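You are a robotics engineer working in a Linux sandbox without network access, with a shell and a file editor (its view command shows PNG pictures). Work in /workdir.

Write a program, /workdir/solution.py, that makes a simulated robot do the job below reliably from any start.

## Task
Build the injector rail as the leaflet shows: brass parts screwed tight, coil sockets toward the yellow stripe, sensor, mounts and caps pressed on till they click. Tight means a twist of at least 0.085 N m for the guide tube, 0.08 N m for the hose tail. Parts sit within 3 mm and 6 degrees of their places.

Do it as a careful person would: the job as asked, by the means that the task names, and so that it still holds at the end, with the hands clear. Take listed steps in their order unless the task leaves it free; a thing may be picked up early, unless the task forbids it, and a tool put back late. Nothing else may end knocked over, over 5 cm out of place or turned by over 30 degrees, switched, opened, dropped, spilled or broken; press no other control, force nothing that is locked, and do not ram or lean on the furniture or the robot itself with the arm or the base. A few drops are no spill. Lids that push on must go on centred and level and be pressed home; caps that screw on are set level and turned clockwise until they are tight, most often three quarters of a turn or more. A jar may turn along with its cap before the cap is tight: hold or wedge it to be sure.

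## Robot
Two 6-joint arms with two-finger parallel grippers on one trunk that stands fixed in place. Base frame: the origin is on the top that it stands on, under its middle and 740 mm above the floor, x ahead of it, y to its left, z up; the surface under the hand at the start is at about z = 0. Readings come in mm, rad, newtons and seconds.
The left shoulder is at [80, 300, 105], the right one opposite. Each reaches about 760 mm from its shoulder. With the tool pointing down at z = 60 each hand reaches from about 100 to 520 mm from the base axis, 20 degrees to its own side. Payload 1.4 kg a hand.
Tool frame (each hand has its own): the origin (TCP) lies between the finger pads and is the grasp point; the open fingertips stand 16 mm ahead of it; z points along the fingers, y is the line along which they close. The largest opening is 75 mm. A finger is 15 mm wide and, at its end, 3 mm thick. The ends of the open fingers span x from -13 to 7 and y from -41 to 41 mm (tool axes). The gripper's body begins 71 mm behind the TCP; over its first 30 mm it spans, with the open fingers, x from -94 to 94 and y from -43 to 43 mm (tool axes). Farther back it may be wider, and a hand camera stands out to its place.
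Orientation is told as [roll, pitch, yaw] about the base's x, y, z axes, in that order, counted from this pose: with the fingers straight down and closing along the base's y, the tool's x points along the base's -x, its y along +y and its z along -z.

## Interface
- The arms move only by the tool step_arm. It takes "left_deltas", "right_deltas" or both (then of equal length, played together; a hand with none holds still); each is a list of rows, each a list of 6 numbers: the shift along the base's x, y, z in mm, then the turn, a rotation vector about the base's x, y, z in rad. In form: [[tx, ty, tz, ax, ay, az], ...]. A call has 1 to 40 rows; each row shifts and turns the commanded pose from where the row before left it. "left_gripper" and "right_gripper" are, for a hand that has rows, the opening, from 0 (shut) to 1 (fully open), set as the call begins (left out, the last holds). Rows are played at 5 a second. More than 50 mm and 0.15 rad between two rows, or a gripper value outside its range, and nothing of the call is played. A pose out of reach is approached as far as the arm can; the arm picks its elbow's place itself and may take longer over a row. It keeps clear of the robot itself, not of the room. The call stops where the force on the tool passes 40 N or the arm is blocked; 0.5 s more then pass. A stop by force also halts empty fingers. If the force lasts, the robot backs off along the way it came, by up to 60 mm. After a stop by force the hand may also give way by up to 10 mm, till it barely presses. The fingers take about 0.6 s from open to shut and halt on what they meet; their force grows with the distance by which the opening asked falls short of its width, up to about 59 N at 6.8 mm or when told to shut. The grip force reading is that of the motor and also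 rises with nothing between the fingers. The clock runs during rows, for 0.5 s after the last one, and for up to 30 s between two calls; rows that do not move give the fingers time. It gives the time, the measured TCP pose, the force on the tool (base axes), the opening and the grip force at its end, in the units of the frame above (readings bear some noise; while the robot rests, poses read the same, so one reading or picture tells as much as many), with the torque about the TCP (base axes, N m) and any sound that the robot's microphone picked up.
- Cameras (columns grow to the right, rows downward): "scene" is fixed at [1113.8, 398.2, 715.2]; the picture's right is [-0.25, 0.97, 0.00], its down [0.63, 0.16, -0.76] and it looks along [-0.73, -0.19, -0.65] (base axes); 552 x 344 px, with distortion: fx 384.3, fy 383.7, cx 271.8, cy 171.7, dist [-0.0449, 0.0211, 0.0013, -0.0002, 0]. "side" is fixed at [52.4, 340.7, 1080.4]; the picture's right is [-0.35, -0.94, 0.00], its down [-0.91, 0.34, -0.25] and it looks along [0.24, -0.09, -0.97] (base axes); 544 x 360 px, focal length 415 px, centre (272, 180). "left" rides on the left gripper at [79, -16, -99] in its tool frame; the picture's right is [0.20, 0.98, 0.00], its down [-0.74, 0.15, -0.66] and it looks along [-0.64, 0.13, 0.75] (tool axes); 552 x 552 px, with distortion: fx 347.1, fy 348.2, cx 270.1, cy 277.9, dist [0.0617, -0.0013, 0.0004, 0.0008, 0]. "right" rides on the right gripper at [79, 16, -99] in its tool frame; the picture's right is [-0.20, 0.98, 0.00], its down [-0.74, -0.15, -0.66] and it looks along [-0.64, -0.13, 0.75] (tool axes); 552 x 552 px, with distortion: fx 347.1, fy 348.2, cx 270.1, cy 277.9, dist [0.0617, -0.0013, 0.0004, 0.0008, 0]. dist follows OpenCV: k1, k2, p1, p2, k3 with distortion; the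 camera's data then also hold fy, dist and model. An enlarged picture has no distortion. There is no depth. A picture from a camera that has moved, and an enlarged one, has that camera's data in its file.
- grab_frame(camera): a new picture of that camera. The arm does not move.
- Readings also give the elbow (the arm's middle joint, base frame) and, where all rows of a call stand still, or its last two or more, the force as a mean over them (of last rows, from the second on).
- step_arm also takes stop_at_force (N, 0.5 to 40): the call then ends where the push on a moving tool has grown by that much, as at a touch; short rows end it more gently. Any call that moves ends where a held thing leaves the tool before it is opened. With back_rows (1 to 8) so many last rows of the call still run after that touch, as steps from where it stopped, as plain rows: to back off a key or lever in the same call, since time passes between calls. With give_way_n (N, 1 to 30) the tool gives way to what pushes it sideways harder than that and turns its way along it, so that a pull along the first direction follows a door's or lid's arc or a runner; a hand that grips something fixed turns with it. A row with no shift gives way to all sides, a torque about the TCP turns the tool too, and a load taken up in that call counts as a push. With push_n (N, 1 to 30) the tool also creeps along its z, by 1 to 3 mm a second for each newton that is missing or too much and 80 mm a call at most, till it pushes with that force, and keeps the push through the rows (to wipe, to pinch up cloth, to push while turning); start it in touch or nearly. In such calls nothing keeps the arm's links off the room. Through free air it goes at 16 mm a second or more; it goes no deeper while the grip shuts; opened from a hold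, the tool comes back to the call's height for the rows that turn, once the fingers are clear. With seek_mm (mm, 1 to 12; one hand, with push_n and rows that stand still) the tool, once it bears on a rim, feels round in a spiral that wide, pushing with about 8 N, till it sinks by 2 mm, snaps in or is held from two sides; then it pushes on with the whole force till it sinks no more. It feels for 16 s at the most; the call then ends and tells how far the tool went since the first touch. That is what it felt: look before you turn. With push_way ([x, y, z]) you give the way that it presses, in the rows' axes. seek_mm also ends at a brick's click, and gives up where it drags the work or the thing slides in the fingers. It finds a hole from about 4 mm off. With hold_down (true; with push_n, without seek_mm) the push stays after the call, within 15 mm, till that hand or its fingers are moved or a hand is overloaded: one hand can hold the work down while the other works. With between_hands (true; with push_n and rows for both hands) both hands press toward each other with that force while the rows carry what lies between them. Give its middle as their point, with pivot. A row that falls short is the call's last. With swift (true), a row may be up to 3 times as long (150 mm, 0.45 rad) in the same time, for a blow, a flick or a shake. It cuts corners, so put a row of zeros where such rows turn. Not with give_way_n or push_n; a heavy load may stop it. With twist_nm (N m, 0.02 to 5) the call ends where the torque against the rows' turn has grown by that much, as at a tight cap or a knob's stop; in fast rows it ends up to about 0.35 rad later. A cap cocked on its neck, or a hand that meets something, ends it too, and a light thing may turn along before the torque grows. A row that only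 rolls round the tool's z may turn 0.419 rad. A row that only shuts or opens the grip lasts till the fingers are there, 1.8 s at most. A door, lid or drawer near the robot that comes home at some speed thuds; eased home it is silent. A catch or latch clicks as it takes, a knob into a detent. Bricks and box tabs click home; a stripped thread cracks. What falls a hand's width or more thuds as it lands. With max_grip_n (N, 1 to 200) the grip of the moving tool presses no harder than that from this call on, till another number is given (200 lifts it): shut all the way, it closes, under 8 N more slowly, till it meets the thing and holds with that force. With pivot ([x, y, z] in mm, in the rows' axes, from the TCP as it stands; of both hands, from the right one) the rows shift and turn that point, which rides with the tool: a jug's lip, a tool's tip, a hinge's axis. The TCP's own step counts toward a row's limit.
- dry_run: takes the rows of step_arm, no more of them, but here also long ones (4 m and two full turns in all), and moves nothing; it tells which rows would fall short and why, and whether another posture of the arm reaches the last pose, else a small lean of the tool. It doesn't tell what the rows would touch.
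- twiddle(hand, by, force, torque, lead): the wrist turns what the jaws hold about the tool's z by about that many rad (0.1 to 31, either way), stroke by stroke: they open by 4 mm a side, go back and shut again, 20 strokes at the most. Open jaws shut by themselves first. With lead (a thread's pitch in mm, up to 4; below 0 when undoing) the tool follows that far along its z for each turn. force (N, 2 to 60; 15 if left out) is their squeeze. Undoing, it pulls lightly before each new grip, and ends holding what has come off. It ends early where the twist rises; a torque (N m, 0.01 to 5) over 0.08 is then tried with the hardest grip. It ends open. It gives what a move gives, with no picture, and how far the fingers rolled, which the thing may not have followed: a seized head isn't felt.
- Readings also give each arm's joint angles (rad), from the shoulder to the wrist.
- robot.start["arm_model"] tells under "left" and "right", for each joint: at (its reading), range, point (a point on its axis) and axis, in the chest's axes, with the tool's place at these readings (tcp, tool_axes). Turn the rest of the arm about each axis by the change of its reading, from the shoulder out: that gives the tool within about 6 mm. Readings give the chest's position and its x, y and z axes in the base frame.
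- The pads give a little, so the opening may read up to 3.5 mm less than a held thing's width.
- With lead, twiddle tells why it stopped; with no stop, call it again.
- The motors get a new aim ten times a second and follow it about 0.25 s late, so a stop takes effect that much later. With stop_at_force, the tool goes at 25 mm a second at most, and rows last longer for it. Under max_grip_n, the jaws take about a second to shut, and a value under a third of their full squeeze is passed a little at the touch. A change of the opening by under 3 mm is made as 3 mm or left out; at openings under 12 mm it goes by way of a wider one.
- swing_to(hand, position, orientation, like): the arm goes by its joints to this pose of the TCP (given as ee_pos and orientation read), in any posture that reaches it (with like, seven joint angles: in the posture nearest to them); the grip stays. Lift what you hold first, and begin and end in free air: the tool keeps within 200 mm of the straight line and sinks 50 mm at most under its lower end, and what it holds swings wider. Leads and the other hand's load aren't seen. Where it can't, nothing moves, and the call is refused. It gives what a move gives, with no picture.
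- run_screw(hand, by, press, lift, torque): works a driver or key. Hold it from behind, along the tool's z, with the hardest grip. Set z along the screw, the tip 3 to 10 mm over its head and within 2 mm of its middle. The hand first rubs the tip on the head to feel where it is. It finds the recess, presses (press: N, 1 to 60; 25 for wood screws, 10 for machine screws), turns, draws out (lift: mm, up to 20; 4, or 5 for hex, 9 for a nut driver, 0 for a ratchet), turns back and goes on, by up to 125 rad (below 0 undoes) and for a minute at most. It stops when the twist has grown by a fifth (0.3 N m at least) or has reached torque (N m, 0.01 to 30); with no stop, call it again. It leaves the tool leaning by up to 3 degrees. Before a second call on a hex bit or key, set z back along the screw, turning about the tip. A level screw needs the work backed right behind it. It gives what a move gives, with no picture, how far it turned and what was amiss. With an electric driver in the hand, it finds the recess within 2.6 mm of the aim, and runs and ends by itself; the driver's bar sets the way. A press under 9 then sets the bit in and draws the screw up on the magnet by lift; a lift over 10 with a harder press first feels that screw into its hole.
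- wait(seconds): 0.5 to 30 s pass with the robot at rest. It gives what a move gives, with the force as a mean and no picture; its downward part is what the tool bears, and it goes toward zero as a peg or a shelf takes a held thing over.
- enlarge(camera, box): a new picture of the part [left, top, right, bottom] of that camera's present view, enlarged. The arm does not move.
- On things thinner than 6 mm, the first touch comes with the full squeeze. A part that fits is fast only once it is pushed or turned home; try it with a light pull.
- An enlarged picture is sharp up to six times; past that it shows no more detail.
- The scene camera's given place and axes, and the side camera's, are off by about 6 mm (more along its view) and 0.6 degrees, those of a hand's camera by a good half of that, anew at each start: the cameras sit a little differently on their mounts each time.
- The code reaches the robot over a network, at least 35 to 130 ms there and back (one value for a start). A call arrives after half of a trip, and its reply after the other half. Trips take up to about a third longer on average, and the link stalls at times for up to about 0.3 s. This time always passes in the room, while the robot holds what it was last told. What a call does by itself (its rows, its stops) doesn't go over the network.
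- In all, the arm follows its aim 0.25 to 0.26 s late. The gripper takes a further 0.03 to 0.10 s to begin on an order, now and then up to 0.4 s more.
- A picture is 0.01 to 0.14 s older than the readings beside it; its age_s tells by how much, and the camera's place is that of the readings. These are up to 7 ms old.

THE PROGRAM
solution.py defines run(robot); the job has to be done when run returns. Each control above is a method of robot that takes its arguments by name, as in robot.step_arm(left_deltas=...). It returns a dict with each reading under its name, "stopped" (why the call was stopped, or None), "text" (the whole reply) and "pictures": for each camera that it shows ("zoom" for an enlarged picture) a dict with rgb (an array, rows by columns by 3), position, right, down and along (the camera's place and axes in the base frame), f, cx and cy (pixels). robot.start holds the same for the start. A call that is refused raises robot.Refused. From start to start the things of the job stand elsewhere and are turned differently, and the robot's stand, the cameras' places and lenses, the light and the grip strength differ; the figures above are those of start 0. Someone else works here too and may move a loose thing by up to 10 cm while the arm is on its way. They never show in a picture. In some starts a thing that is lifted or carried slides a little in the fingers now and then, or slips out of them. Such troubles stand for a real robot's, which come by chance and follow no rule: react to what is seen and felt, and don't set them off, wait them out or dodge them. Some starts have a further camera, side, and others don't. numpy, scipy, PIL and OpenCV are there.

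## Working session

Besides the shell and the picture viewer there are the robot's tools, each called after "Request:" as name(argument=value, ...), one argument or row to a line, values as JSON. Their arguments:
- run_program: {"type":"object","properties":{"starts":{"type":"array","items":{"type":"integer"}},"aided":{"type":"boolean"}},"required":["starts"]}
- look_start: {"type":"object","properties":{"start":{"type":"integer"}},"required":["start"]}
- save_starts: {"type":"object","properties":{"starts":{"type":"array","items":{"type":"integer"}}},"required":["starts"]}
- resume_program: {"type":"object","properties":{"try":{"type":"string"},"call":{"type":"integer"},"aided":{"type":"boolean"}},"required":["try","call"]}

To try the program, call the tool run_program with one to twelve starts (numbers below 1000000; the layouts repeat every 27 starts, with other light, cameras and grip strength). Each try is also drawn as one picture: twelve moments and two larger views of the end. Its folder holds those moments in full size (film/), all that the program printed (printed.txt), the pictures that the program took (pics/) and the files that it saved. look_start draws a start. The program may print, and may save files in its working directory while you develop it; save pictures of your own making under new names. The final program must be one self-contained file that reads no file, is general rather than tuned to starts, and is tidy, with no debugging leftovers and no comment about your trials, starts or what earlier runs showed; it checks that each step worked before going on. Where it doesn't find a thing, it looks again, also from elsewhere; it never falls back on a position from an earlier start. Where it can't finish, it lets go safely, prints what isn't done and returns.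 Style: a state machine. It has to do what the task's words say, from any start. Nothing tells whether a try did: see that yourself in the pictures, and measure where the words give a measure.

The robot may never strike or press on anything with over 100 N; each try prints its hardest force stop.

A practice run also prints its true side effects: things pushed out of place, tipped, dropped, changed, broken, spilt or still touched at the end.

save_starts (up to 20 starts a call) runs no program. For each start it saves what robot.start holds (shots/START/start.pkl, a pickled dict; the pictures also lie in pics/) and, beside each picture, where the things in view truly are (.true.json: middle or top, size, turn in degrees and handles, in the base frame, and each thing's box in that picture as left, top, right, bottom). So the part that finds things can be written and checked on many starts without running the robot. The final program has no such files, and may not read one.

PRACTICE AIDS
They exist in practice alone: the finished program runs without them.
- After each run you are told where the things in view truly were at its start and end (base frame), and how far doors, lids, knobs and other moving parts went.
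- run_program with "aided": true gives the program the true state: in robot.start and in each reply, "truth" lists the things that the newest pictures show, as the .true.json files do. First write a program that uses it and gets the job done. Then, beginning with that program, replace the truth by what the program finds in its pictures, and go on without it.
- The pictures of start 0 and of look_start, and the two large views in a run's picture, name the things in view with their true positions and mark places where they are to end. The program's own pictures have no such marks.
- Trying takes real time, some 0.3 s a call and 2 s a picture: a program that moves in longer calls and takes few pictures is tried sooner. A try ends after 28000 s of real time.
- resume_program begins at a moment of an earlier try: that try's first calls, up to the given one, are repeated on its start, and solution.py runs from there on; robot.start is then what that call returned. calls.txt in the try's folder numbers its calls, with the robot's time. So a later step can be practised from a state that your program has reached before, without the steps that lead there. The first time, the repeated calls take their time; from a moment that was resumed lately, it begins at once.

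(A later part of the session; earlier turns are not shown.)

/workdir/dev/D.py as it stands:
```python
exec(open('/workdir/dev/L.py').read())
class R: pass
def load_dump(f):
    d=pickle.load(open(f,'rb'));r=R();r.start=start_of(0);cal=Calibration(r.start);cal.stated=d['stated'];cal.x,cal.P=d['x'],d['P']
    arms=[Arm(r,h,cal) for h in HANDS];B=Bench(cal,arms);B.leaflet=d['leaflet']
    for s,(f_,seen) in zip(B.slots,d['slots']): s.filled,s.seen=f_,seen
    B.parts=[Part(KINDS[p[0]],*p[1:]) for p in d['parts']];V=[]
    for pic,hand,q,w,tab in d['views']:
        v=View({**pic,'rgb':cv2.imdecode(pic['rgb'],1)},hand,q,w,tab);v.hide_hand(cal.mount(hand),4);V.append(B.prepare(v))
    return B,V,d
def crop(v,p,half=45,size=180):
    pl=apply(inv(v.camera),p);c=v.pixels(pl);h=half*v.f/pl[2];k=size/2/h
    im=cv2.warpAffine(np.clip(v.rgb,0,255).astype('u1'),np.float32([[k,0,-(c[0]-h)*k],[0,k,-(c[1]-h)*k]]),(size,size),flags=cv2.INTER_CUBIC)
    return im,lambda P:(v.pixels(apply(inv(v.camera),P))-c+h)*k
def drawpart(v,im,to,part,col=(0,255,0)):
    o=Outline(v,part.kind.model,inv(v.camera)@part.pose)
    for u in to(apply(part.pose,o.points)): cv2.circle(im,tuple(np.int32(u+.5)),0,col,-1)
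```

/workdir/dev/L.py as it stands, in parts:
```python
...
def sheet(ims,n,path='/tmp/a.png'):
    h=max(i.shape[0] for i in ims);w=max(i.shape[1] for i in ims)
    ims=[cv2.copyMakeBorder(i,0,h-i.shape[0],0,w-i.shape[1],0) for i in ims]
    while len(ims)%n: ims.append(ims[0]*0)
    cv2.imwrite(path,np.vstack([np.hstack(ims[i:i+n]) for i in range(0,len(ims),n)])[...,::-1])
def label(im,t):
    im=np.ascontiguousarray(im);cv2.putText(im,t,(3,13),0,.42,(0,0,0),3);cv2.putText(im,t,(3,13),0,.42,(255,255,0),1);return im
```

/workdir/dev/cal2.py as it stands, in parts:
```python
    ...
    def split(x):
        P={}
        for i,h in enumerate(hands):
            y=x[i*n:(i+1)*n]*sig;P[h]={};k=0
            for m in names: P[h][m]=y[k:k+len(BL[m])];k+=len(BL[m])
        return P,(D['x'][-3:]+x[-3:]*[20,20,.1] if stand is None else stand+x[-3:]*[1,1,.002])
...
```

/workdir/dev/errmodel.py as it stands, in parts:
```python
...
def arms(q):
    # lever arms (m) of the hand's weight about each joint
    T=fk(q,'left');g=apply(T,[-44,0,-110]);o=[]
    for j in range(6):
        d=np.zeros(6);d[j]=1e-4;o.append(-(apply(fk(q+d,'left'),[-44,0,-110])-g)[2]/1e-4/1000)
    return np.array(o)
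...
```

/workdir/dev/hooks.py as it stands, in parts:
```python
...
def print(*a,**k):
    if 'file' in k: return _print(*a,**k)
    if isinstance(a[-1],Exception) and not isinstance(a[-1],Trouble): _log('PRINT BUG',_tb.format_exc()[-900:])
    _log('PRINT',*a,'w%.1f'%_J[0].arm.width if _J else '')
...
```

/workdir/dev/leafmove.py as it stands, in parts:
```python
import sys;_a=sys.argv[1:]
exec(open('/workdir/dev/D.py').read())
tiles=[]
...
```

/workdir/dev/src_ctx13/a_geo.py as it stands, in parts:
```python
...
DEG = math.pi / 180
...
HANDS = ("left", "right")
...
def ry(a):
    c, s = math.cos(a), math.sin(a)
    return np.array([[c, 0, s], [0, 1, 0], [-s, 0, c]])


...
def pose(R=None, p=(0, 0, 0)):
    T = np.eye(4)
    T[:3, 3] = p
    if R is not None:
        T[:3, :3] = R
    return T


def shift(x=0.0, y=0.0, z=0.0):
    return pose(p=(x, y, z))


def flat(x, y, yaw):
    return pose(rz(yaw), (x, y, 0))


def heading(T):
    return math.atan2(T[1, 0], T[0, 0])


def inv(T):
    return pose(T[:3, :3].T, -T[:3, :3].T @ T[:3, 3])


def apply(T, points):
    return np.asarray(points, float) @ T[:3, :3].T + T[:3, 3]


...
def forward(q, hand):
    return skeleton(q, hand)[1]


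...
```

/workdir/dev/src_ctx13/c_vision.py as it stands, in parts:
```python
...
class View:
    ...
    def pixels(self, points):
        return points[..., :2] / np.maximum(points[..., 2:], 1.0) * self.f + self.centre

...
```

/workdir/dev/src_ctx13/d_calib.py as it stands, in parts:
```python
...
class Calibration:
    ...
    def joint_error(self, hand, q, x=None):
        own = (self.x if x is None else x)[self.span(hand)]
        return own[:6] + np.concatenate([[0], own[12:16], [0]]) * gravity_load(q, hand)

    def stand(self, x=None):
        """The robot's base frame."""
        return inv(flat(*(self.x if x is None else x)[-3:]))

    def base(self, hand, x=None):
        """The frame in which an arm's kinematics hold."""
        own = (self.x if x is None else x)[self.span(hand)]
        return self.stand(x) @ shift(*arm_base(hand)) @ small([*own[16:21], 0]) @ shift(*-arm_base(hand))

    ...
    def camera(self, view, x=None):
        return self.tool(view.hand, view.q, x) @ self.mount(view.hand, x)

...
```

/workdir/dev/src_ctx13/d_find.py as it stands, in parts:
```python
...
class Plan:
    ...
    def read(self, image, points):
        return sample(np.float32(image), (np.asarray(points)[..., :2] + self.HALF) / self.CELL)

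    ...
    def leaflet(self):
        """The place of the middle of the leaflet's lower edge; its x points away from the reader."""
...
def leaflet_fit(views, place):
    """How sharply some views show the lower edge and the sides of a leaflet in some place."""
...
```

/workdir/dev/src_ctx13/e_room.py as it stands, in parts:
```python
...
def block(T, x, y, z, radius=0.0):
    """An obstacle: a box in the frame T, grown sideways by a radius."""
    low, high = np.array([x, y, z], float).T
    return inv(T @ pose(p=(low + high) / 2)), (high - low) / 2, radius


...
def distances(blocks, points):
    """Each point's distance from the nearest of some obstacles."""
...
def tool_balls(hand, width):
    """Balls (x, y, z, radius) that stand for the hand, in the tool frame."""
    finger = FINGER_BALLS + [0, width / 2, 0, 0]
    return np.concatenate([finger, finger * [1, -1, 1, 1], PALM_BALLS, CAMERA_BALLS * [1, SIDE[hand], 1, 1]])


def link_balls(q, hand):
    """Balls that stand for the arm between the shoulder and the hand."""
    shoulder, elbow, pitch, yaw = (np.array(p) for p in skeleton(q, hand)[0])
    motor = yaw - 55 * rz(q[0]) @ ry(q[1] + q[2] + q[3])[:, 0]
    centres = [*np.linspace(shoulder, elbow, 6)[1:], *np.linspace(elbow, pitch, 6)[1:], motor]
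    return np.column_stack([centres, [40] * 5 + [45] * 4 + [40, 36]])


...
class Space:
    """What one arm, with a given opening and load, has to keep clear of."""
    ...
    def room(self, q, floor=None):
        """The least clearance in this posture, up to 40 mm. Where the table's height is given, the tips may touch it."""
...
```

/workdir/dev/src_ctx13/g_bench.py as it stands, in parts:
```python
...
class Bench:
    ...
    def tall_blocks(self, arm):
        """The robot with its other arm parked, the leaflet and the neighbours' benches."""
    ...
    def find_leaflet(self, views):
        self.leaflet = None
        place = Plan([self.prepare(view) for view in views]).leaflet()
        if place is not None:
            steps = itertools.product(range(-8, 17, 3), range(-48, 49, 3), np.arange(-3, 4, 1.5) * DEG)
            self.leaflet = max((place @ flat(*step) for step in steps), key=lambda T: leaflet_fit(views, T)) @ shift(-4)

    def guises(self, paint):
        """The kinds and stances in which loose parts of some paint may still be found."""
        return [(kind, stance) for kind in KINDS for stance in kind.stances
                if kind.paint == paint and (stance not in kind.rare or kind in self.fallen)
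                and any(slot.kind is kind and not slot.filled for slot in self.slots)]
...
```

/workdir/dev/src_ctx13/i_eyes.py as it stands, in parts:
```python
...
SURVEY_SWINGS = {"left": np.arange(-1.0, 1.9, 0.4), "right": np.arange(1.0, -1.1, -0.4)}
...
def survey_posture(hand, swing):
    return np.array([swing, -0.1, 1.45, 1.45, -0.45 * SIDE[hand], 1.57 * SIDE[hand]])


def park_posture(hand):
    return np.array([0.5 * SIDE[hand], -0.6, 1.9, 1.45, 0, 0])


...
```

View /tmp/a.png

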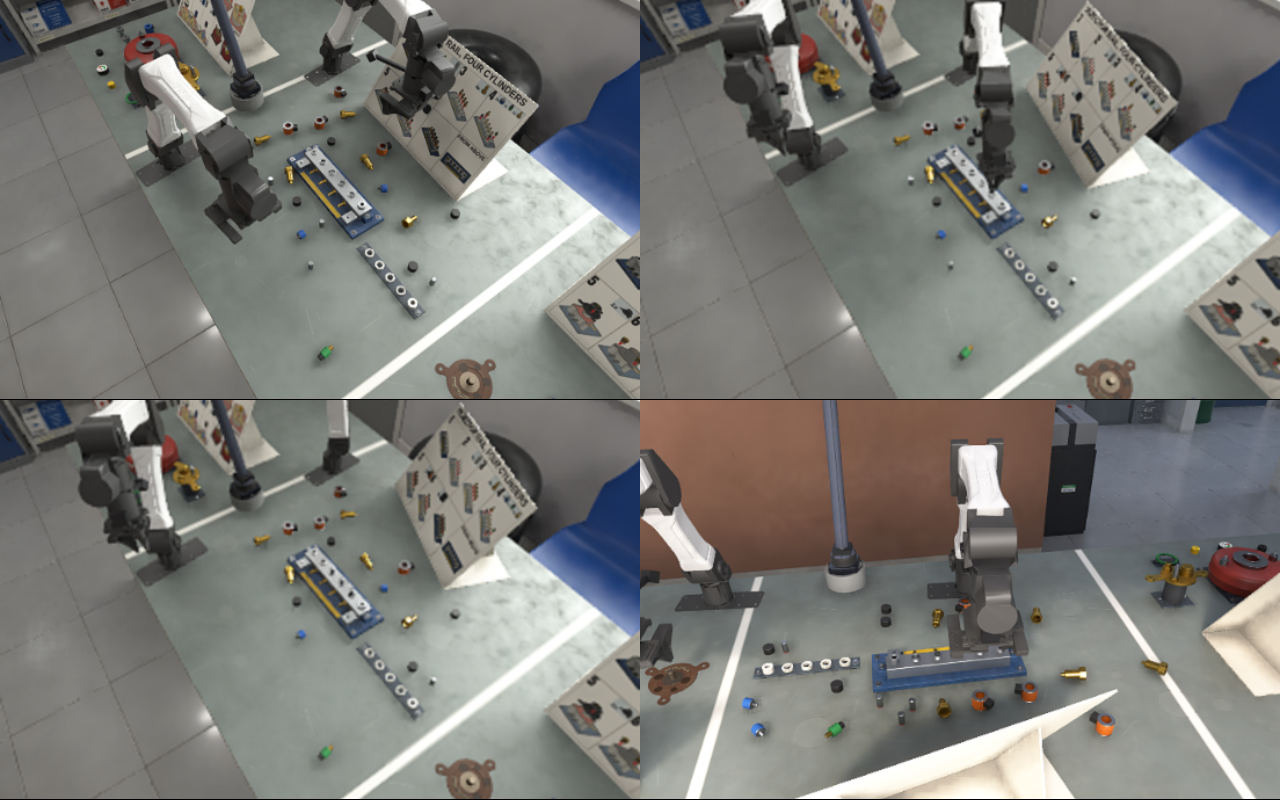

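```bash
cd /workdir && cat > dev/leafov.py <<'E'
import sys;_a=sys.argv[1:]
exec(open('/workdir/dev/D.py').read())
ims=[]
for f in _a:
    B,V,d=load_dump(f)
    T=B.leaflet@shift(4)@pose(ry(30*DEG));C=np.array([(0,-210,0),(0,210,0),(0,210,297),(0,-210,297),(0,-210,0.)])
    P=apply(T,np.concatenate([np.linspace(a,b,60) for a,b in zip(C,C[1:])]))
    leaf=[block(B.leaflet @ pose(ry(28 * DEG)), (2, 18), (-214, 214), (0, 305)),block(B.leaflet, (90, 200), (-150, 150), (0, 160))]
    for i,v in enumerate(V):
        arm=B.arms[HANDS.index(v.hand)];q=v.q+B.calibration.joint_error(v.hand,v.q)
        im=np.clip(v.rgb,0,255).astype('u1').copy();X=apply(inv(v.camera),P)
        for u in v.pixels(X[X[:,2]>30]):
            if abs(u).max()<2000: cv2.circle(im,tuple(np.int32(u)),3,(255,0,0),-1)
        ims.append(label(cv2.resize(im,(276,276),interpolation=cv2.INTER_AREA),'%s %d room %d'%(f.split('/')[-1][2:6],i,Space(arm,leaf,0).room(q))))
sheet(ims,5)
E
python dev/leafov.py runs/040_start138/d_0062_update17.pkl runs/040_start138/d_0074_update1.pkl runs/040_start138/d_0131_update1.pkl runs/040_start138/d_0181_update1.pkl
```

```text
(no output)
```

View /tmp/a.png

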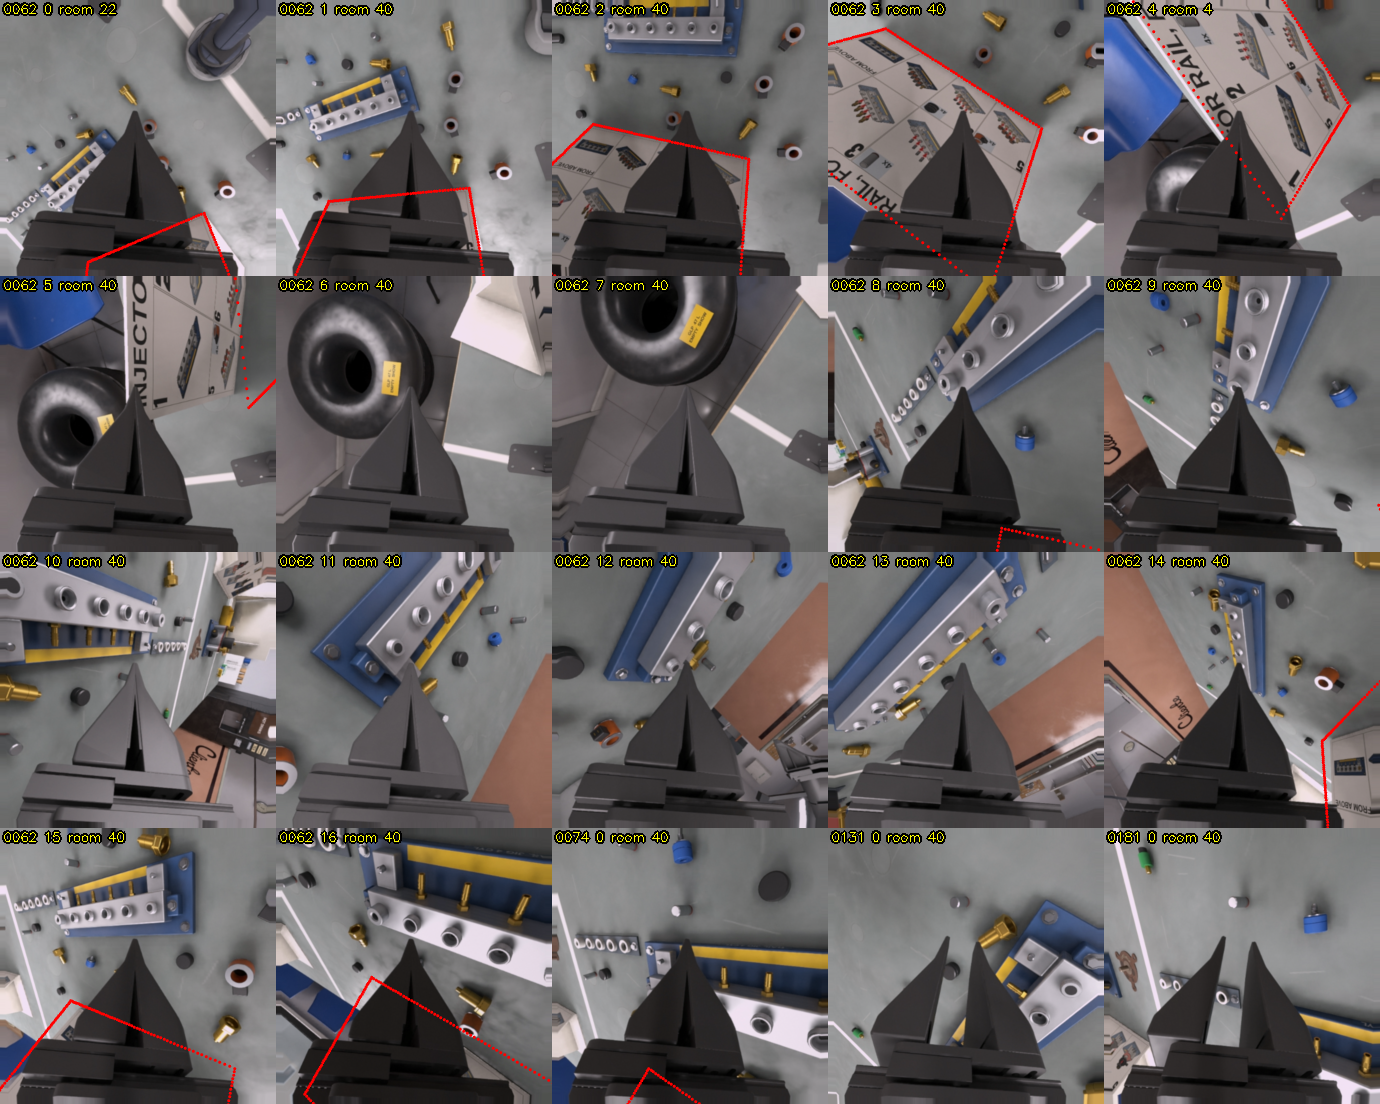

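```bash
cd /workdir && cat > /tmp/r.py <<'E'
exec(open('/workdir/dev/D.py').read())
ims=[]
for f,idx in (('runs/040_start138/d_0062_update17.pkl',(4,5,6)),(glob.glob('runs/038_start111/d_*update17.pkl')[0],(4,5,6))):
    B,V,d=load_dump(f)
    for i in idx:
        v=V[i];im=np.clip(v.rgb,0,255).astype('u1').copy()
        T=B.leaflet@pose(ry(28*DEG))
        for x,col in ((2,(255,0,0)),(18,(0,0,255))):
            C=np.array([(x,-214,0),(x,214,0),(x,214,305),(x,-214,305),(x,-214,0.)])
            P=apply(T,np.concatenate([np.linspace(a,b,90) for a,b in zip(C,C[1:])]));X=apply(inv(v.camera),P)
            for u in v.pixels(X[X[:,2]>30]):
                if abs(u).max()<2000: cv2.circle(im,tuple(np.int32(u)),2,col,-1)
        print(i,v.camera[:3,3])
        ims.append(im)
sheet(ims,3)
E
python /tmp/r.py
```

```text
4 [344.87 116.01 394.41]
5 [449.94 163.47 397.37]
6 [530.79 248.72 397.1 ]
4 [347.28 113.57 409.62]
5 [452.61 160.98 411.67]
6 [533.82 245.35 409.53]
```

View /tmp/a.png

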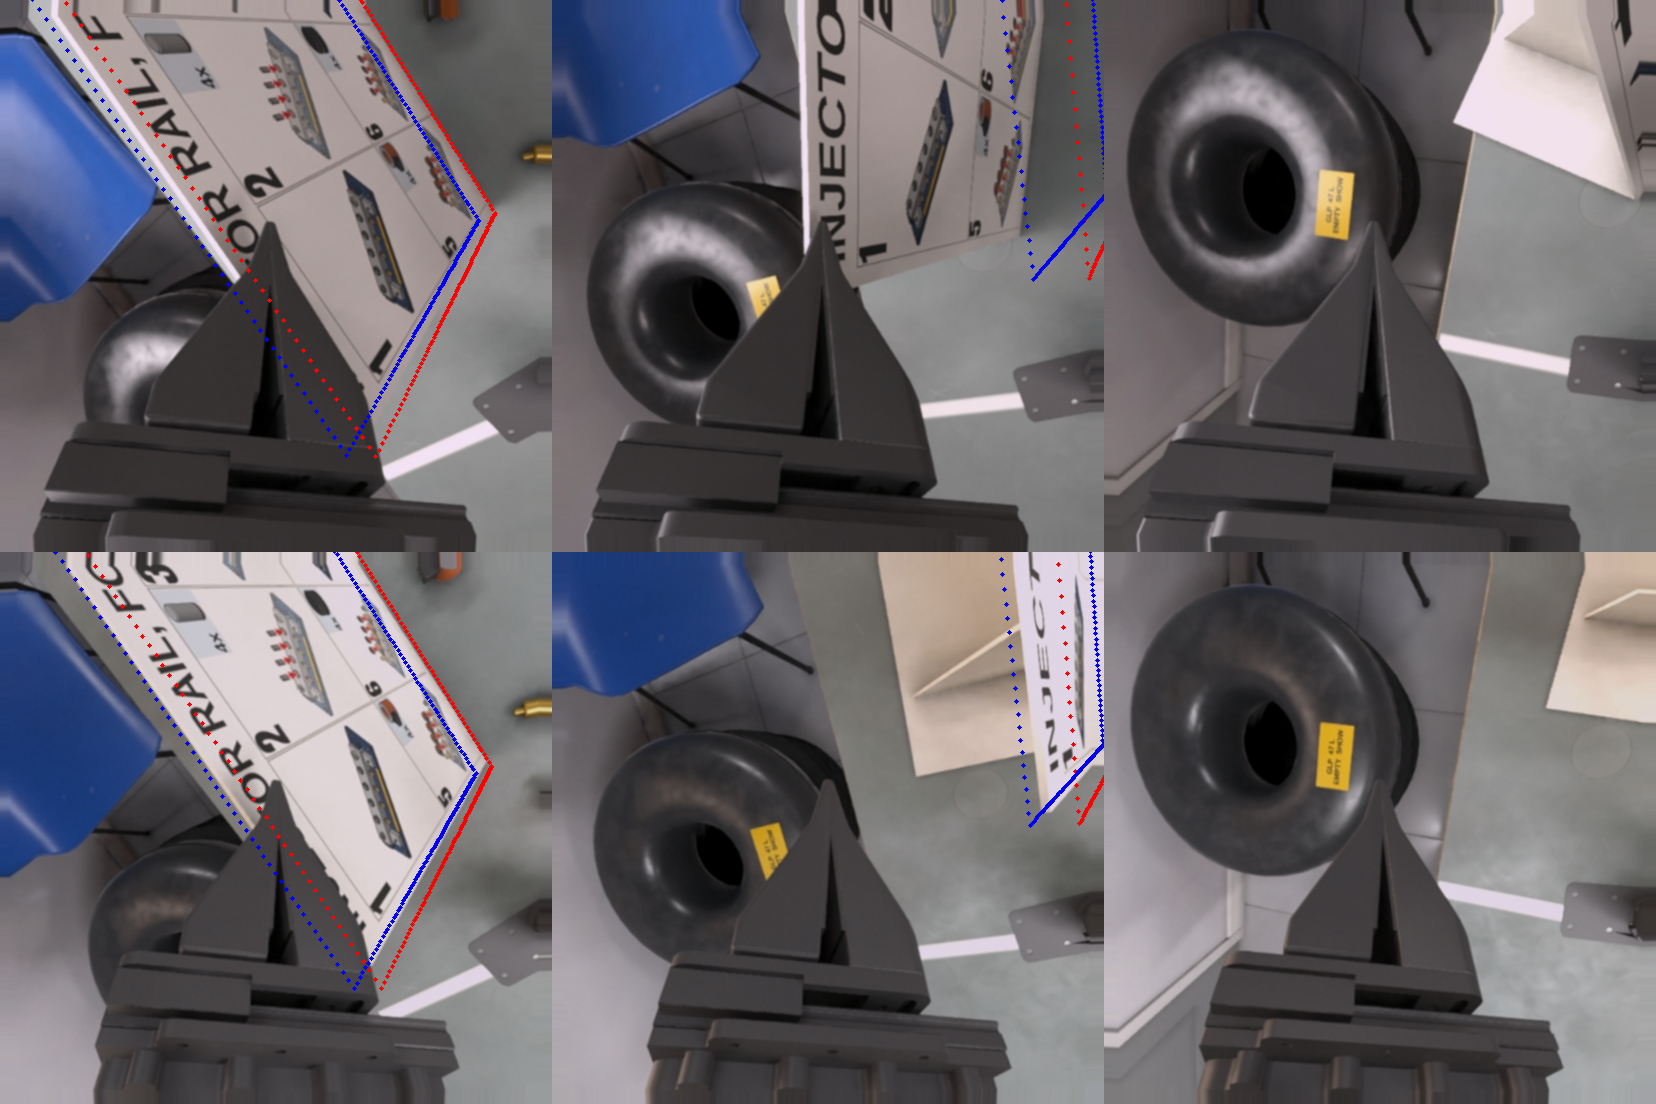

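```bash
cd /workdir && cat > /tmp/r.py <<'E'
exec(open('/workdir/dev/D.py').read())
def low(q,h,base=np.eye(4),w=0):
    b=tool_balls(h,w);return (apply(base@forward(q,h),b[:,:3])[:,2]-b[:,3]).min()
print('nominal survey',low(survey_posture('left',0),'left'),forward(survey_posture('left',0),'left')[:3,3],'raised',low(np.array([0,-.1,1.45,1.45,0,0]),'left'),forward(np.array([0,-.1,1.45,1.45,0,0]),'left')[:3,3],'park',low(park_posture('left'),'left'),forward(park_posture('left')*[0,1,1,1,1,1],'left')[:3,3])
for f in sorted(glob.glob('runs/03[89]_*')+glob.glob('runs/040_*')):
    if not glob.glob(f+'/d_*'): continue
    B,V,d=load_dump(sorted(glob.glob(f+'/d_*loose.pkl'))[-1 if '138' not in f else 0])
    leaf=[block(B.leaflet @ pose(ry(28 * DEG)), (2, 18), (-214, 214), (0, 305)),block(B.leaflet, (90, 200), (-150, 150), (0, 160))]
    out=[]
    for a in B.arms:
        h=a.hand;tq=lambda q:q+B.calibration.joint_error(h,q)
        def dist(q):
            T=a.base@forward(q,h);b=tool_balls(h,0);l=link_balls(q,h)
            return min((distances(leaf,apply(T,b[:,:3]))-b[:,3]).min(),(distances(leaf,apply(a.base,l[:,:3]))-l[:,3]).min())
        sw=np.linspace(SURVEY_SWINGS[h][0],SURVEY_SWINGS[h][-1],80)
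        up=np.array([0,-.1,1.45,1.45,0,0])
        out.append('%s low %3d sweep %3d up %3d up-park %3d park %3d all %3d |'%(h[0],low(tq(survey_posture(h,0.4)),h,a.base),min(dist(tq(survey_posture(h,s))) for s in sw),dist(tq(up)),min(dist(tq(q)) for q in np.linspace(up,park_posture(h),20)),dist(park_posture(h)),Space(a,B.tall_blocks(a),30).room(park_posture(h))))
    print(f[-12:],'L%2d'%(int(f.split('start')[1])%27),'yaw %4d'%(heading(inv(B.calibration.stand()))/DEG),*out)
E
python /tmp/r.py
```

```text
nominal survey 270.7127886983888 [348.06 188.05 287.09] raised 222.0486969391073 [318.59 300.   238.73] park 190.72194633181843 [202.   300.   207.34]
038_start108 L 0 yaw   -2 l low 265 sweep 298 up 310 up-park 310 park 419 all  33 | r low 270 sweep 313 up 352 up-park 352 park 500 all  29 |
038_start109 L 1 yaw   -6 l low 276 sweep 333 up 350 up-park 350 park 471 all  26 | r low 270 sweep 438 up 500 up-park 500 park 645 all  29 |
038_start110 L 2 yaw    6 l low 264 sweep 281 up 298 up-park 298 park 387 all  32 | r low 264 sweep 454 up 519 up-park 519 park 653 all  35 |
038_start111 L 3 yaw   84 l low 265 sweep  -1 up  47 up-park  11 park  31 all  -8 | r low 276 sweep 358 up 562 up-park 562 park 563 all  25 |
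038_start112 L 4 yaw    0 l low 271 sweep 283 up 300 up-park 300 park 403 all  25 | r low 270 sweep 475 up 568 up-park 568 park 697 all  29 |
038_start113 L 5 yaw    2 l low 273 sweep 307 up 329 up-park 329 park 411 all  29 | r low 270 sweep 514 up 591 up-park 591 park 719 all  29 |
038_start114 L 6 yaw    0 l low 265 sweep 303 up 313 up-park 313 park 416 all  33 | r low 268 sweep 394 up 444 up-park 444 park 587 all  29 |
038_start115 L 7 yaw   -2 l low 261 sweep 311 up 322 up-park 322 park 430 all  34 | r low 274 sweep 313 up 333 up-park 333 park 470 all  26 |
038_start116 L 8 yaw    0 l low 271 sweep 290 up 304 up-park 304 park 406 all  27 | r low 270 sweep 381 up 422 up-park 422 park 556 all  29 |
038_start117 L 9 yaw   -2 l low 271 sweep 289 up 306 up-park 306 park 422 all  26 | r low 270 sweep 417 up 492 up-park 492 park 635 all  29 |
038_start118 L10 yaw   -3 l low 275 sweep 281 up 299 up-park 299 park 419 all  23 | r low 270 sweep 433 up 514 up-park 514 park 656 all  23 |
038_start119 L11 yaw    0 l low 262 sweep 302 up 312 up-park 312 park 418 all  35 | r low 270 sweep 396 up 464 up-park 464 park 605 all  29 |
039_start120 L12 yaw   -1 l low 279 sweep 279 up 292 up-park 292 park 402 all  24 | r low 270 sweep 425 up 507 up-park 507 park 645 all  29 |
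039_start121 L13 yaw    4 l low 265 sweep 324 up 336 up-park 336 park 433 all  33 | r low 270 sweep 550 up 653 up-park 653 park 776 all  29 |
039_start122 L14 yaw   -3 l low 260 sweep 273 up 283 up-park 283 park 387 all  37 | r low 270 sweep 365 up 433 up-park 433 park 572 all   2 |
039_start123 L15 yaw   -1 l low 272 sweep 311 up 325 up-park 325 park 432 all  27 | r low 270 sweep 415 up 472 up-park 472 park 609 all  29 |
039_start124 L16 yaw    4 l low 270 sweep 307 up 320 up-park 320 park 424 all  28 | r low 270 sweep 381 up 424 up-park 424 park 560 all  29 |
039_start125 L17 yaw   -1 l low 272 sweep 243 up 259 up-park 259 park 367 all  24 | r low 262 sweep 323 up 377 up-park 377 park 510 all   9 |
039_start126 L18 yaw    5 l low 275 sweep 294 up 305 up-park 305 park 411 all  28 | r low 270 sweep 407 up 464 up-park 464 park 599 all  29 |
039_start127 L19 yaw   -1 l low 269 sweep 336 up 349 up-park 349 park 451 all  28 | r low 270 sweep 469 up 536 up-park 536 park 671 all  29 |
039_start128 L20 yaw    1 l low 271 sweep 277 up 290 up-park 290 park 399 all  28 | r low 270 sweep 498 up 603 up-park 603 park 728 all  29 |
039_start129 L21 yaw    4 l low 269 sweep 273 up 289 up-park 289 park 385 all  31 | r low 270 sweep 424 up 462 up-park 462 park 592 all  29 |
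039_start130 L22 yaw  -40 l low 266 sweep 324 up 397 up-park 397 park 517 all  34 | r low 270 sweep 184 up 198 up-park 198 park 349 all -32 |
039_start131 L23 yaw   -3 l low 270 sweep 333 up 344 up-park 344 park 452 all  30 | r low 261 sweep 431 up 487 up-park 487 park 624 all  34 |
040_start132 L24 yaw    6 l low 260 sweep 284 up 297 up-park 297 park 388 all  35 | r low 270 sweep 475 up 568 up-park 568 park 694 all  29 |
040_start133 L25 yaw    1 l low 282 sweep 301 up 316 up-park 316 park 430 all  20 | r low 268 sweep 323 up 355 up-park 355 park 486 all  29 |
040_start134 L26 yaw    0 l low 265 sweep 328 up 341 up-park 341 park 449 all  29 | r low 273 sweep 350 up 379 up-park 379 park 514 all  25 |
040_start135 L 0 yaw   -2 l low 266 sweep 305 up 316 up-park 316 park 425 all  34 | r low 268 sweep 316 up 353 up-park 353 park 501 all  28 |
040_start136 L 1 yaw   -6 l low 277 sweep 331 up 347 up-park 347 park 468 all  26 | r low 270 sweep 434 up 497 up-park 497 park 642 all  29 |
040_start137 L 2 yaw    6 l low 263 sweep 286 up 301 up-park 301 park 391 all  32 | r low 264 sweep 454 up 520 up-park 520 park 656 all  35 |
040_start138 L 3 yaw   82 l low 267 sweep   0 up  48 up-park  13 park  30 all  -7 | r low 270 sweep 360 up 557 up-park 557 park 557 all  29 |
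040_start139 L 4 yaw    0 l low 270 sweep 283 up 300 up-park 300 park 403 all  25 | r low 270 sweep 474 up 567 up-park 567 park 697 all  29 |
040_start140 L 5 yaw    2 l low 273 sweep 307 up 328 up-park 328 park 410 all  29 | r low 270 sweep 511 up 589 up-park 589 park 717 all  29 |
040_start141 L 6 yaw    0 l low 265 sweep 302 up 312 up-park 312 park 416 all  33 | r low 269 sweep 393 up 443 up-park 443 park 587 all  28 |
040_start156 L21 yaw    4 l low 269 sweep 268 up 288 up-park 288 park 371 all  31 | r low 270 sweep 454 up 515 up-park 515 park 645 all  29 |
040_start157 L22 yaw  -40 l low 266 sweep 325 up 398 up-park 398 park 519 all  34 | r low 270 sweep 187 up 201 up-park 201 park 351 all -34 |
```

```bash
cd /workdir && ls runs/040_start156/d_*update1[0-9].pkl runs/039_start129/d_*update1[0-9].pkl; python dev/leafov.py $(ls runs/040_start156/d_*update1[0-9].pkl | head -1)
```

```text
runs/039_start129/d_0058_update17.pkl
runs/040_start156/d_0060_update17.pkl
```

View /tmp/a.png

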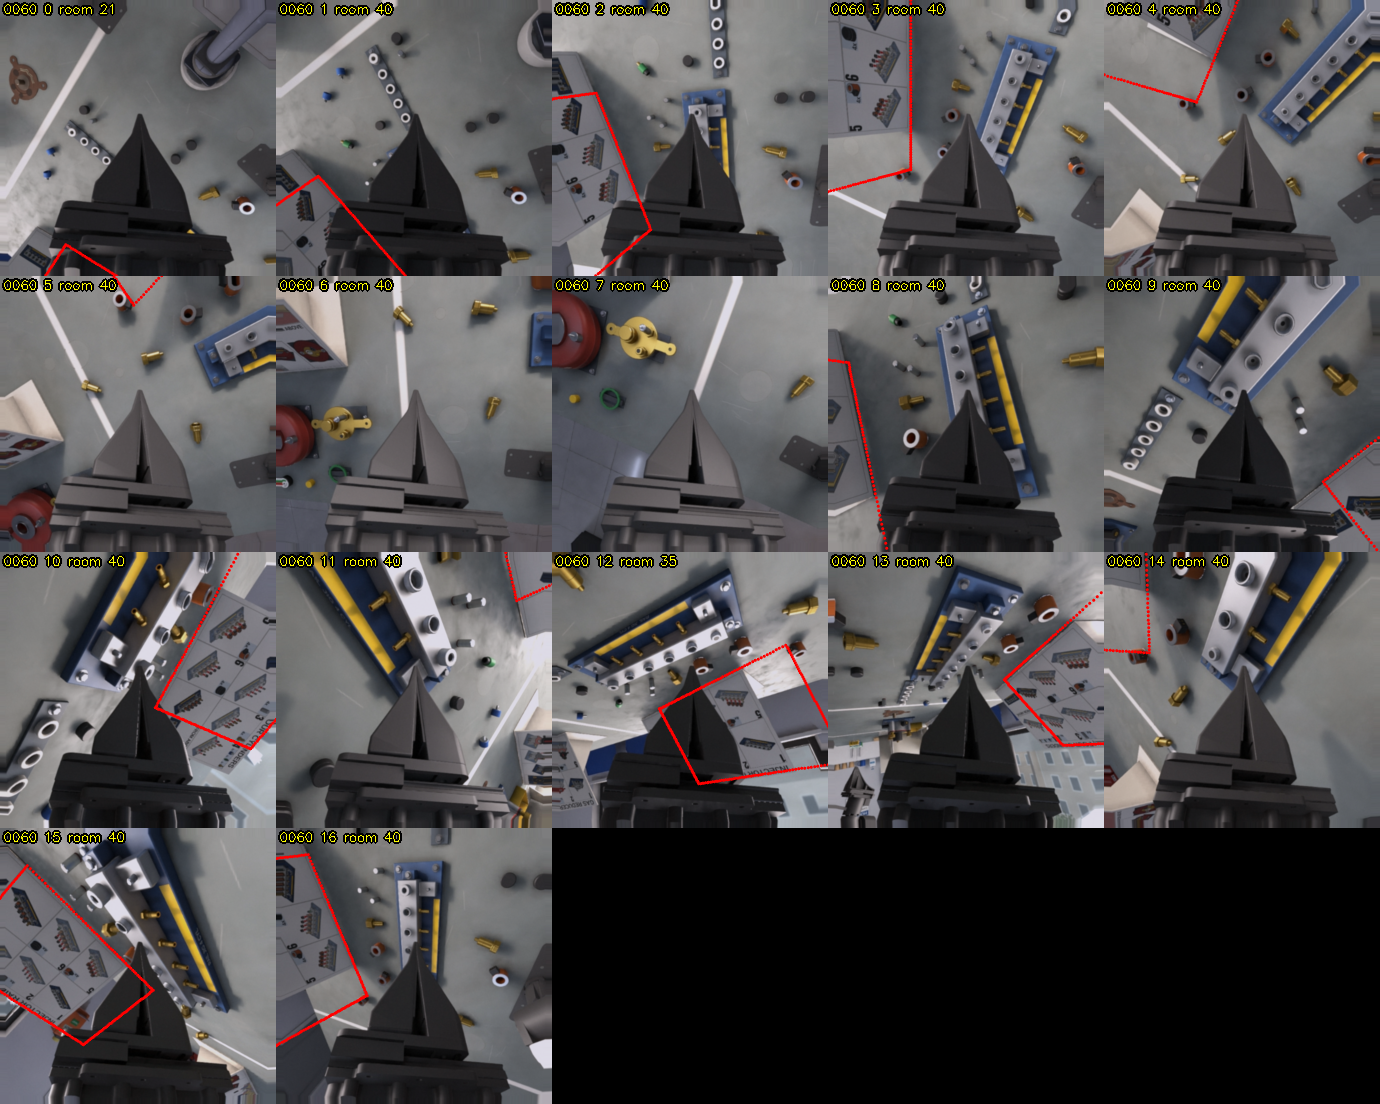

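```bash
cd /workdir && cat dev/ed.py; python - <<'E'
import re
def sub(f,a,b,n=1):
    s=open('src/'+f).read();assert s.count(a)>=1,(f,a);assert n!=1 or s.count(a)==1,(f,a,s.count(a));open('src/'+f,'w').write(s.replace(a,b))
sub('g_bench.py','''        if place is not None:
            steps = itertools.product(range(-8, 17, 3), range(-48, 49, 3), np.arange(-3, 4, 1.5) * DEG)
            self.leaflet = max((place @ flat(*step) for step in steps), key=lambda T: leaflet_fit(views, T)) @ shift(-4)
''','''        if place is not None:
            turns = np.arange(-4.5, 5, 1.5) * DEG
            for steps in ((range(-11, 20, 3), [0], turns), ((-3, 0, 3), range(-180, 181, 3), turns[2:-2]),
                          (range(-4, 5, 2), range(-6, 7, 2), turns / 3)):
                place = max((place @ flat(*step) for step in itertools.product(*steps)),
                            key=lambda T: leaflet_fit(views, T))
            self.leaflet = place @ shift(-4)
''')
E
cat > /tmp/r.py <<'E'
import sys;_a=sys.argv[1:]
exec(open('/workdir/dev/D.py').read())
F=sorted(glob.glob('runs/03[5-9]_*')+glob.glob('runs/040_*'),key=lambda f:int(f.split('start')[1])%27)
for f in F[int(_a[0])::2]:
    g=[x for x in sorted(glob.glob(f+'/d_*update*.pkl')) if len(x.split('update')[1])>5]
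    if not g: continue
    B,V,d=load_dump(g[0]);old=B.leaflet;t=time.time();B.find_leaflet(V[:8]);a=B.leaflet;B.find_leaflet(V);b=B.leaflet
    s=lambda T:'None' if T is None else '(%4d %4d %5.1f) %.1f'%(*T[:2,3],heading(T)/DEG,leaflet_fit(V,T@shift(4)))
    print('L%02d'%(int(f.split('start')[1])%27),f[5:],s(old),s(a),s(b),'%ds'%(time.time()-t),flush=True)
E
(python /tmp/r.py 0 > /tmp/o0 & python /tmp/r.py 1 > /tmp/o1; wait); sort /tmp/o0 /tmp/o1
```

```text
def _p(f): return f if '/' in f else '/workdir/src/'+f
def sub(f,a,b):
    s=open(_p(f)).read(); assert s.count(a)==1,(f,s.count(a),a); open(_p(f),'w').write(s.replace(a,b))
def span(f,a,b,new):
    s=open(_p(f)).read();i=s.index(a);j=len(s) if b is None else s.index(b,i);open(_p(f),'w').write(s[:i]+new+s[j:])
L00 038_start108 ( 244   61  -6.5) 8.5 ( 245   58  -5.5) 8.4 ( 247   61  -6.0) 8.7 6s
L00 040_start135 ( 250   60  -6.5) 10.6 ( 247   61  -6.5) 10.4 ( 249   61  -7.0) 10.6 5s
L01 038_start109 ( 258   39  -8.0) 10.3 ( 256   37  -7.0) 10.3 ( 256   40  -7.5) 10.4 5s
L01 040_start136 ( 254   39  -8.0) 10.8 ( 256   42  -7.5) 10.8 ( 257   41  -8.0) 11.0 6s
L02 038_start110 ( 253  -76   7.0) 10.7 ( 256  -73   5.5) 10.1 ( 253  -73   6.5) 11.1 5s
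L02 040_start137 ( 256  -72   6.0) 11.1 ( 260  -75   7.0) 10.6 ( 257  -73   6.5) 11.5 6s
L03 036_start3 ( 244    2  -4.0) 5.8 ( 254    7  -8.5) 3.8 ( 244    0  -4.0) 6.0 5s
L03 036_start30 ( 244   -3  -2.5) 6.4 ( 242    0  -3.0) 6.8 ( 242    0  -3.0) 6.8 4s
L03 037_start3 ( 244    2  -4.0) 6.8 ( 243    0  -3.5) 6.9 ( 244   -1  -3.0) 6.8 5s
L03 037_start30 ( 241   -3  -2.5) 6.2 ( 242   -1  -3.0) 6.3 ( 244    0  -3.5) 6.3 5s
L03 038_start111 ( 244    0  -3.5) 7.0 ( 242   -4  -3.0) 6.7 ( 243   -1  -3.5) 7.0 5s
L03 040_start138 ( 244    0  -3.5) 5.0 ( 241   -1  -3.0) 5.1 ( 241   -1  -3.0) 5.1 5s
L04 038_start112 ( 224    9   5.0) 11.5 ( 224    8   6.0) 11.4 ( 222    8   5.0) 11.3 5s
L04 040_start139 ( 226   13   4.0) 10.1 ( 222    9   4.0) 9.9 ( 227   11   4.5) 10.6 5s
L05 038_start113 ( 261  -69  16.0) 12.5 ( 260  -67  14.0) 12.5 ( 260  -66  13.5) 12.6 5s
L05 040_start140 ( 260  -68  15.5) 12.7 ( 258  -70  15.5) 12.3 ( 259  -67  14.0) 12.8 5s
L06 038_start114 ( 212   23   4.0) 12.3 ( 212   20   4.0) 12.0 ( 210   23   4.5) 12.5 5s
L06 040_start141 ( 210   24   4.0) 12.8 ( 210   23   4.0) 12.5 ( 211   25   3.5) 13.1 5s
L07 038_start115 ( 242  -94   1.5) 9.5 ( 244  -91   1.0) 9.0 ( 242  -93   1.5) 9.7 5s
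L08 038_start116 ( 248  -19   5.5) 9.4 ( 245  -18   5.0) 9.5 ( 247  -18   5.0) 9.7 5s
L09 038_start117 ( 262  -40  -8.5) 10.8 ( 260  -42  -8.0) 10.9 ( 262  -43  -8.0) 11.0 5s
L10 038_start118 ( 256   49  -7.5) 9.9 ( 254   46  -7.0) 10.1 ( 256   46  -6.5) 10.2 5s
L11 038_start119 ( 254   34  -6.0) 9.0 ( 246   34  -7.0) 9.1 ( 251   38  -7.0) 9.2 5s
L12 039_start120 ( 203   11  -0.5) 12.8 ( 202   13   0.0) 12.4 ( 204   11  -1.0) 12.9 5s
L13 039_start121 ( 244   40   4.0) 10.2 ( 247   40   3.5) 9.3 ( 250   42   4.0) 10.5 5s
L14 039_start122 ( 231  -17   1.5) 12.8 ( 224  -13   0.5) 12.2 ( 229  -16   1.5) 12.9 5s
L15 039_start123 ( 228  -53   3.5) 11.5 ( 227  -56   4.0) 11.3 ( 228  -51   3.0) 11.9 5s
L16 039_start124 ( 242  -56  -2.0) 14.4 ( 242  -56  -2.0) 14.4 ( 245  -54  -2.5) 14.7 6s
L17 039_start125 ( 238   70   3.5) 10.2 ( 238   66   3.0) 9.8 ( 238   70   3.5) 10.2 5s
L18 039_start126 ( 239  -61   0.0) 13.0 ( 240  -67   1.5) 12.5 ( 240  -69   2.0) 13.1 5s
L19 039_start127 ( 242   -3   6.0) 9.8 ( 242   -5   6.5) 9.5 ( 244   -3   6.5) 10.1 5s
L20 039_start128 ( 230   94  -4.5) 12.4 ( 227   94  -4.0) 12.1 ( 228   92  -4.5) 12.5 5s
L21 039_start129 ( 257  -78  12.5) 10.8 ( 257  -79  13.5) 11.2 ( 257  -79  13.5) 11.1 5s
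L21 040_start156 ( 234   24  14.0) 8.5 ( 266  -81  14.0) 13.0 ( 263  -82  14.0) 13.5 5s
L22 039_start130 ( 243  101  -3.5) 10.7 ( 237   99  -3.5) 10.5 ( 243   99  -3.5) 10.9 5s
L22 040_start157 ( 244  100  -3.5) 10.7 ( 244  100  -3.5) 10.7 ( 244  100  -3.5) 10.8 5s
L23 039_start131 ( 225   -3   3.5) 10.2 ( 230    0   3.0) 10.8 ( 231   -3   4.0) 11.2 5s
L24 040_start132 ( 243  -34   4.5) 10.7 ( 242  -34   6.0) 10.6 ( 244  -35   5.0) 10.9 5s
L25 040_start133 ( 235  -70  -4.5) 11.3 ( 235  -70  -4.5) 11.2 ( 235  -68  -5.0) 11.5 5s
L26 040_start134 ( 258  -48  -2.5) 8.6 ( 257  -44  -4.5) 8.6 ( 255  -44  -5.0) 8.7 5s
```

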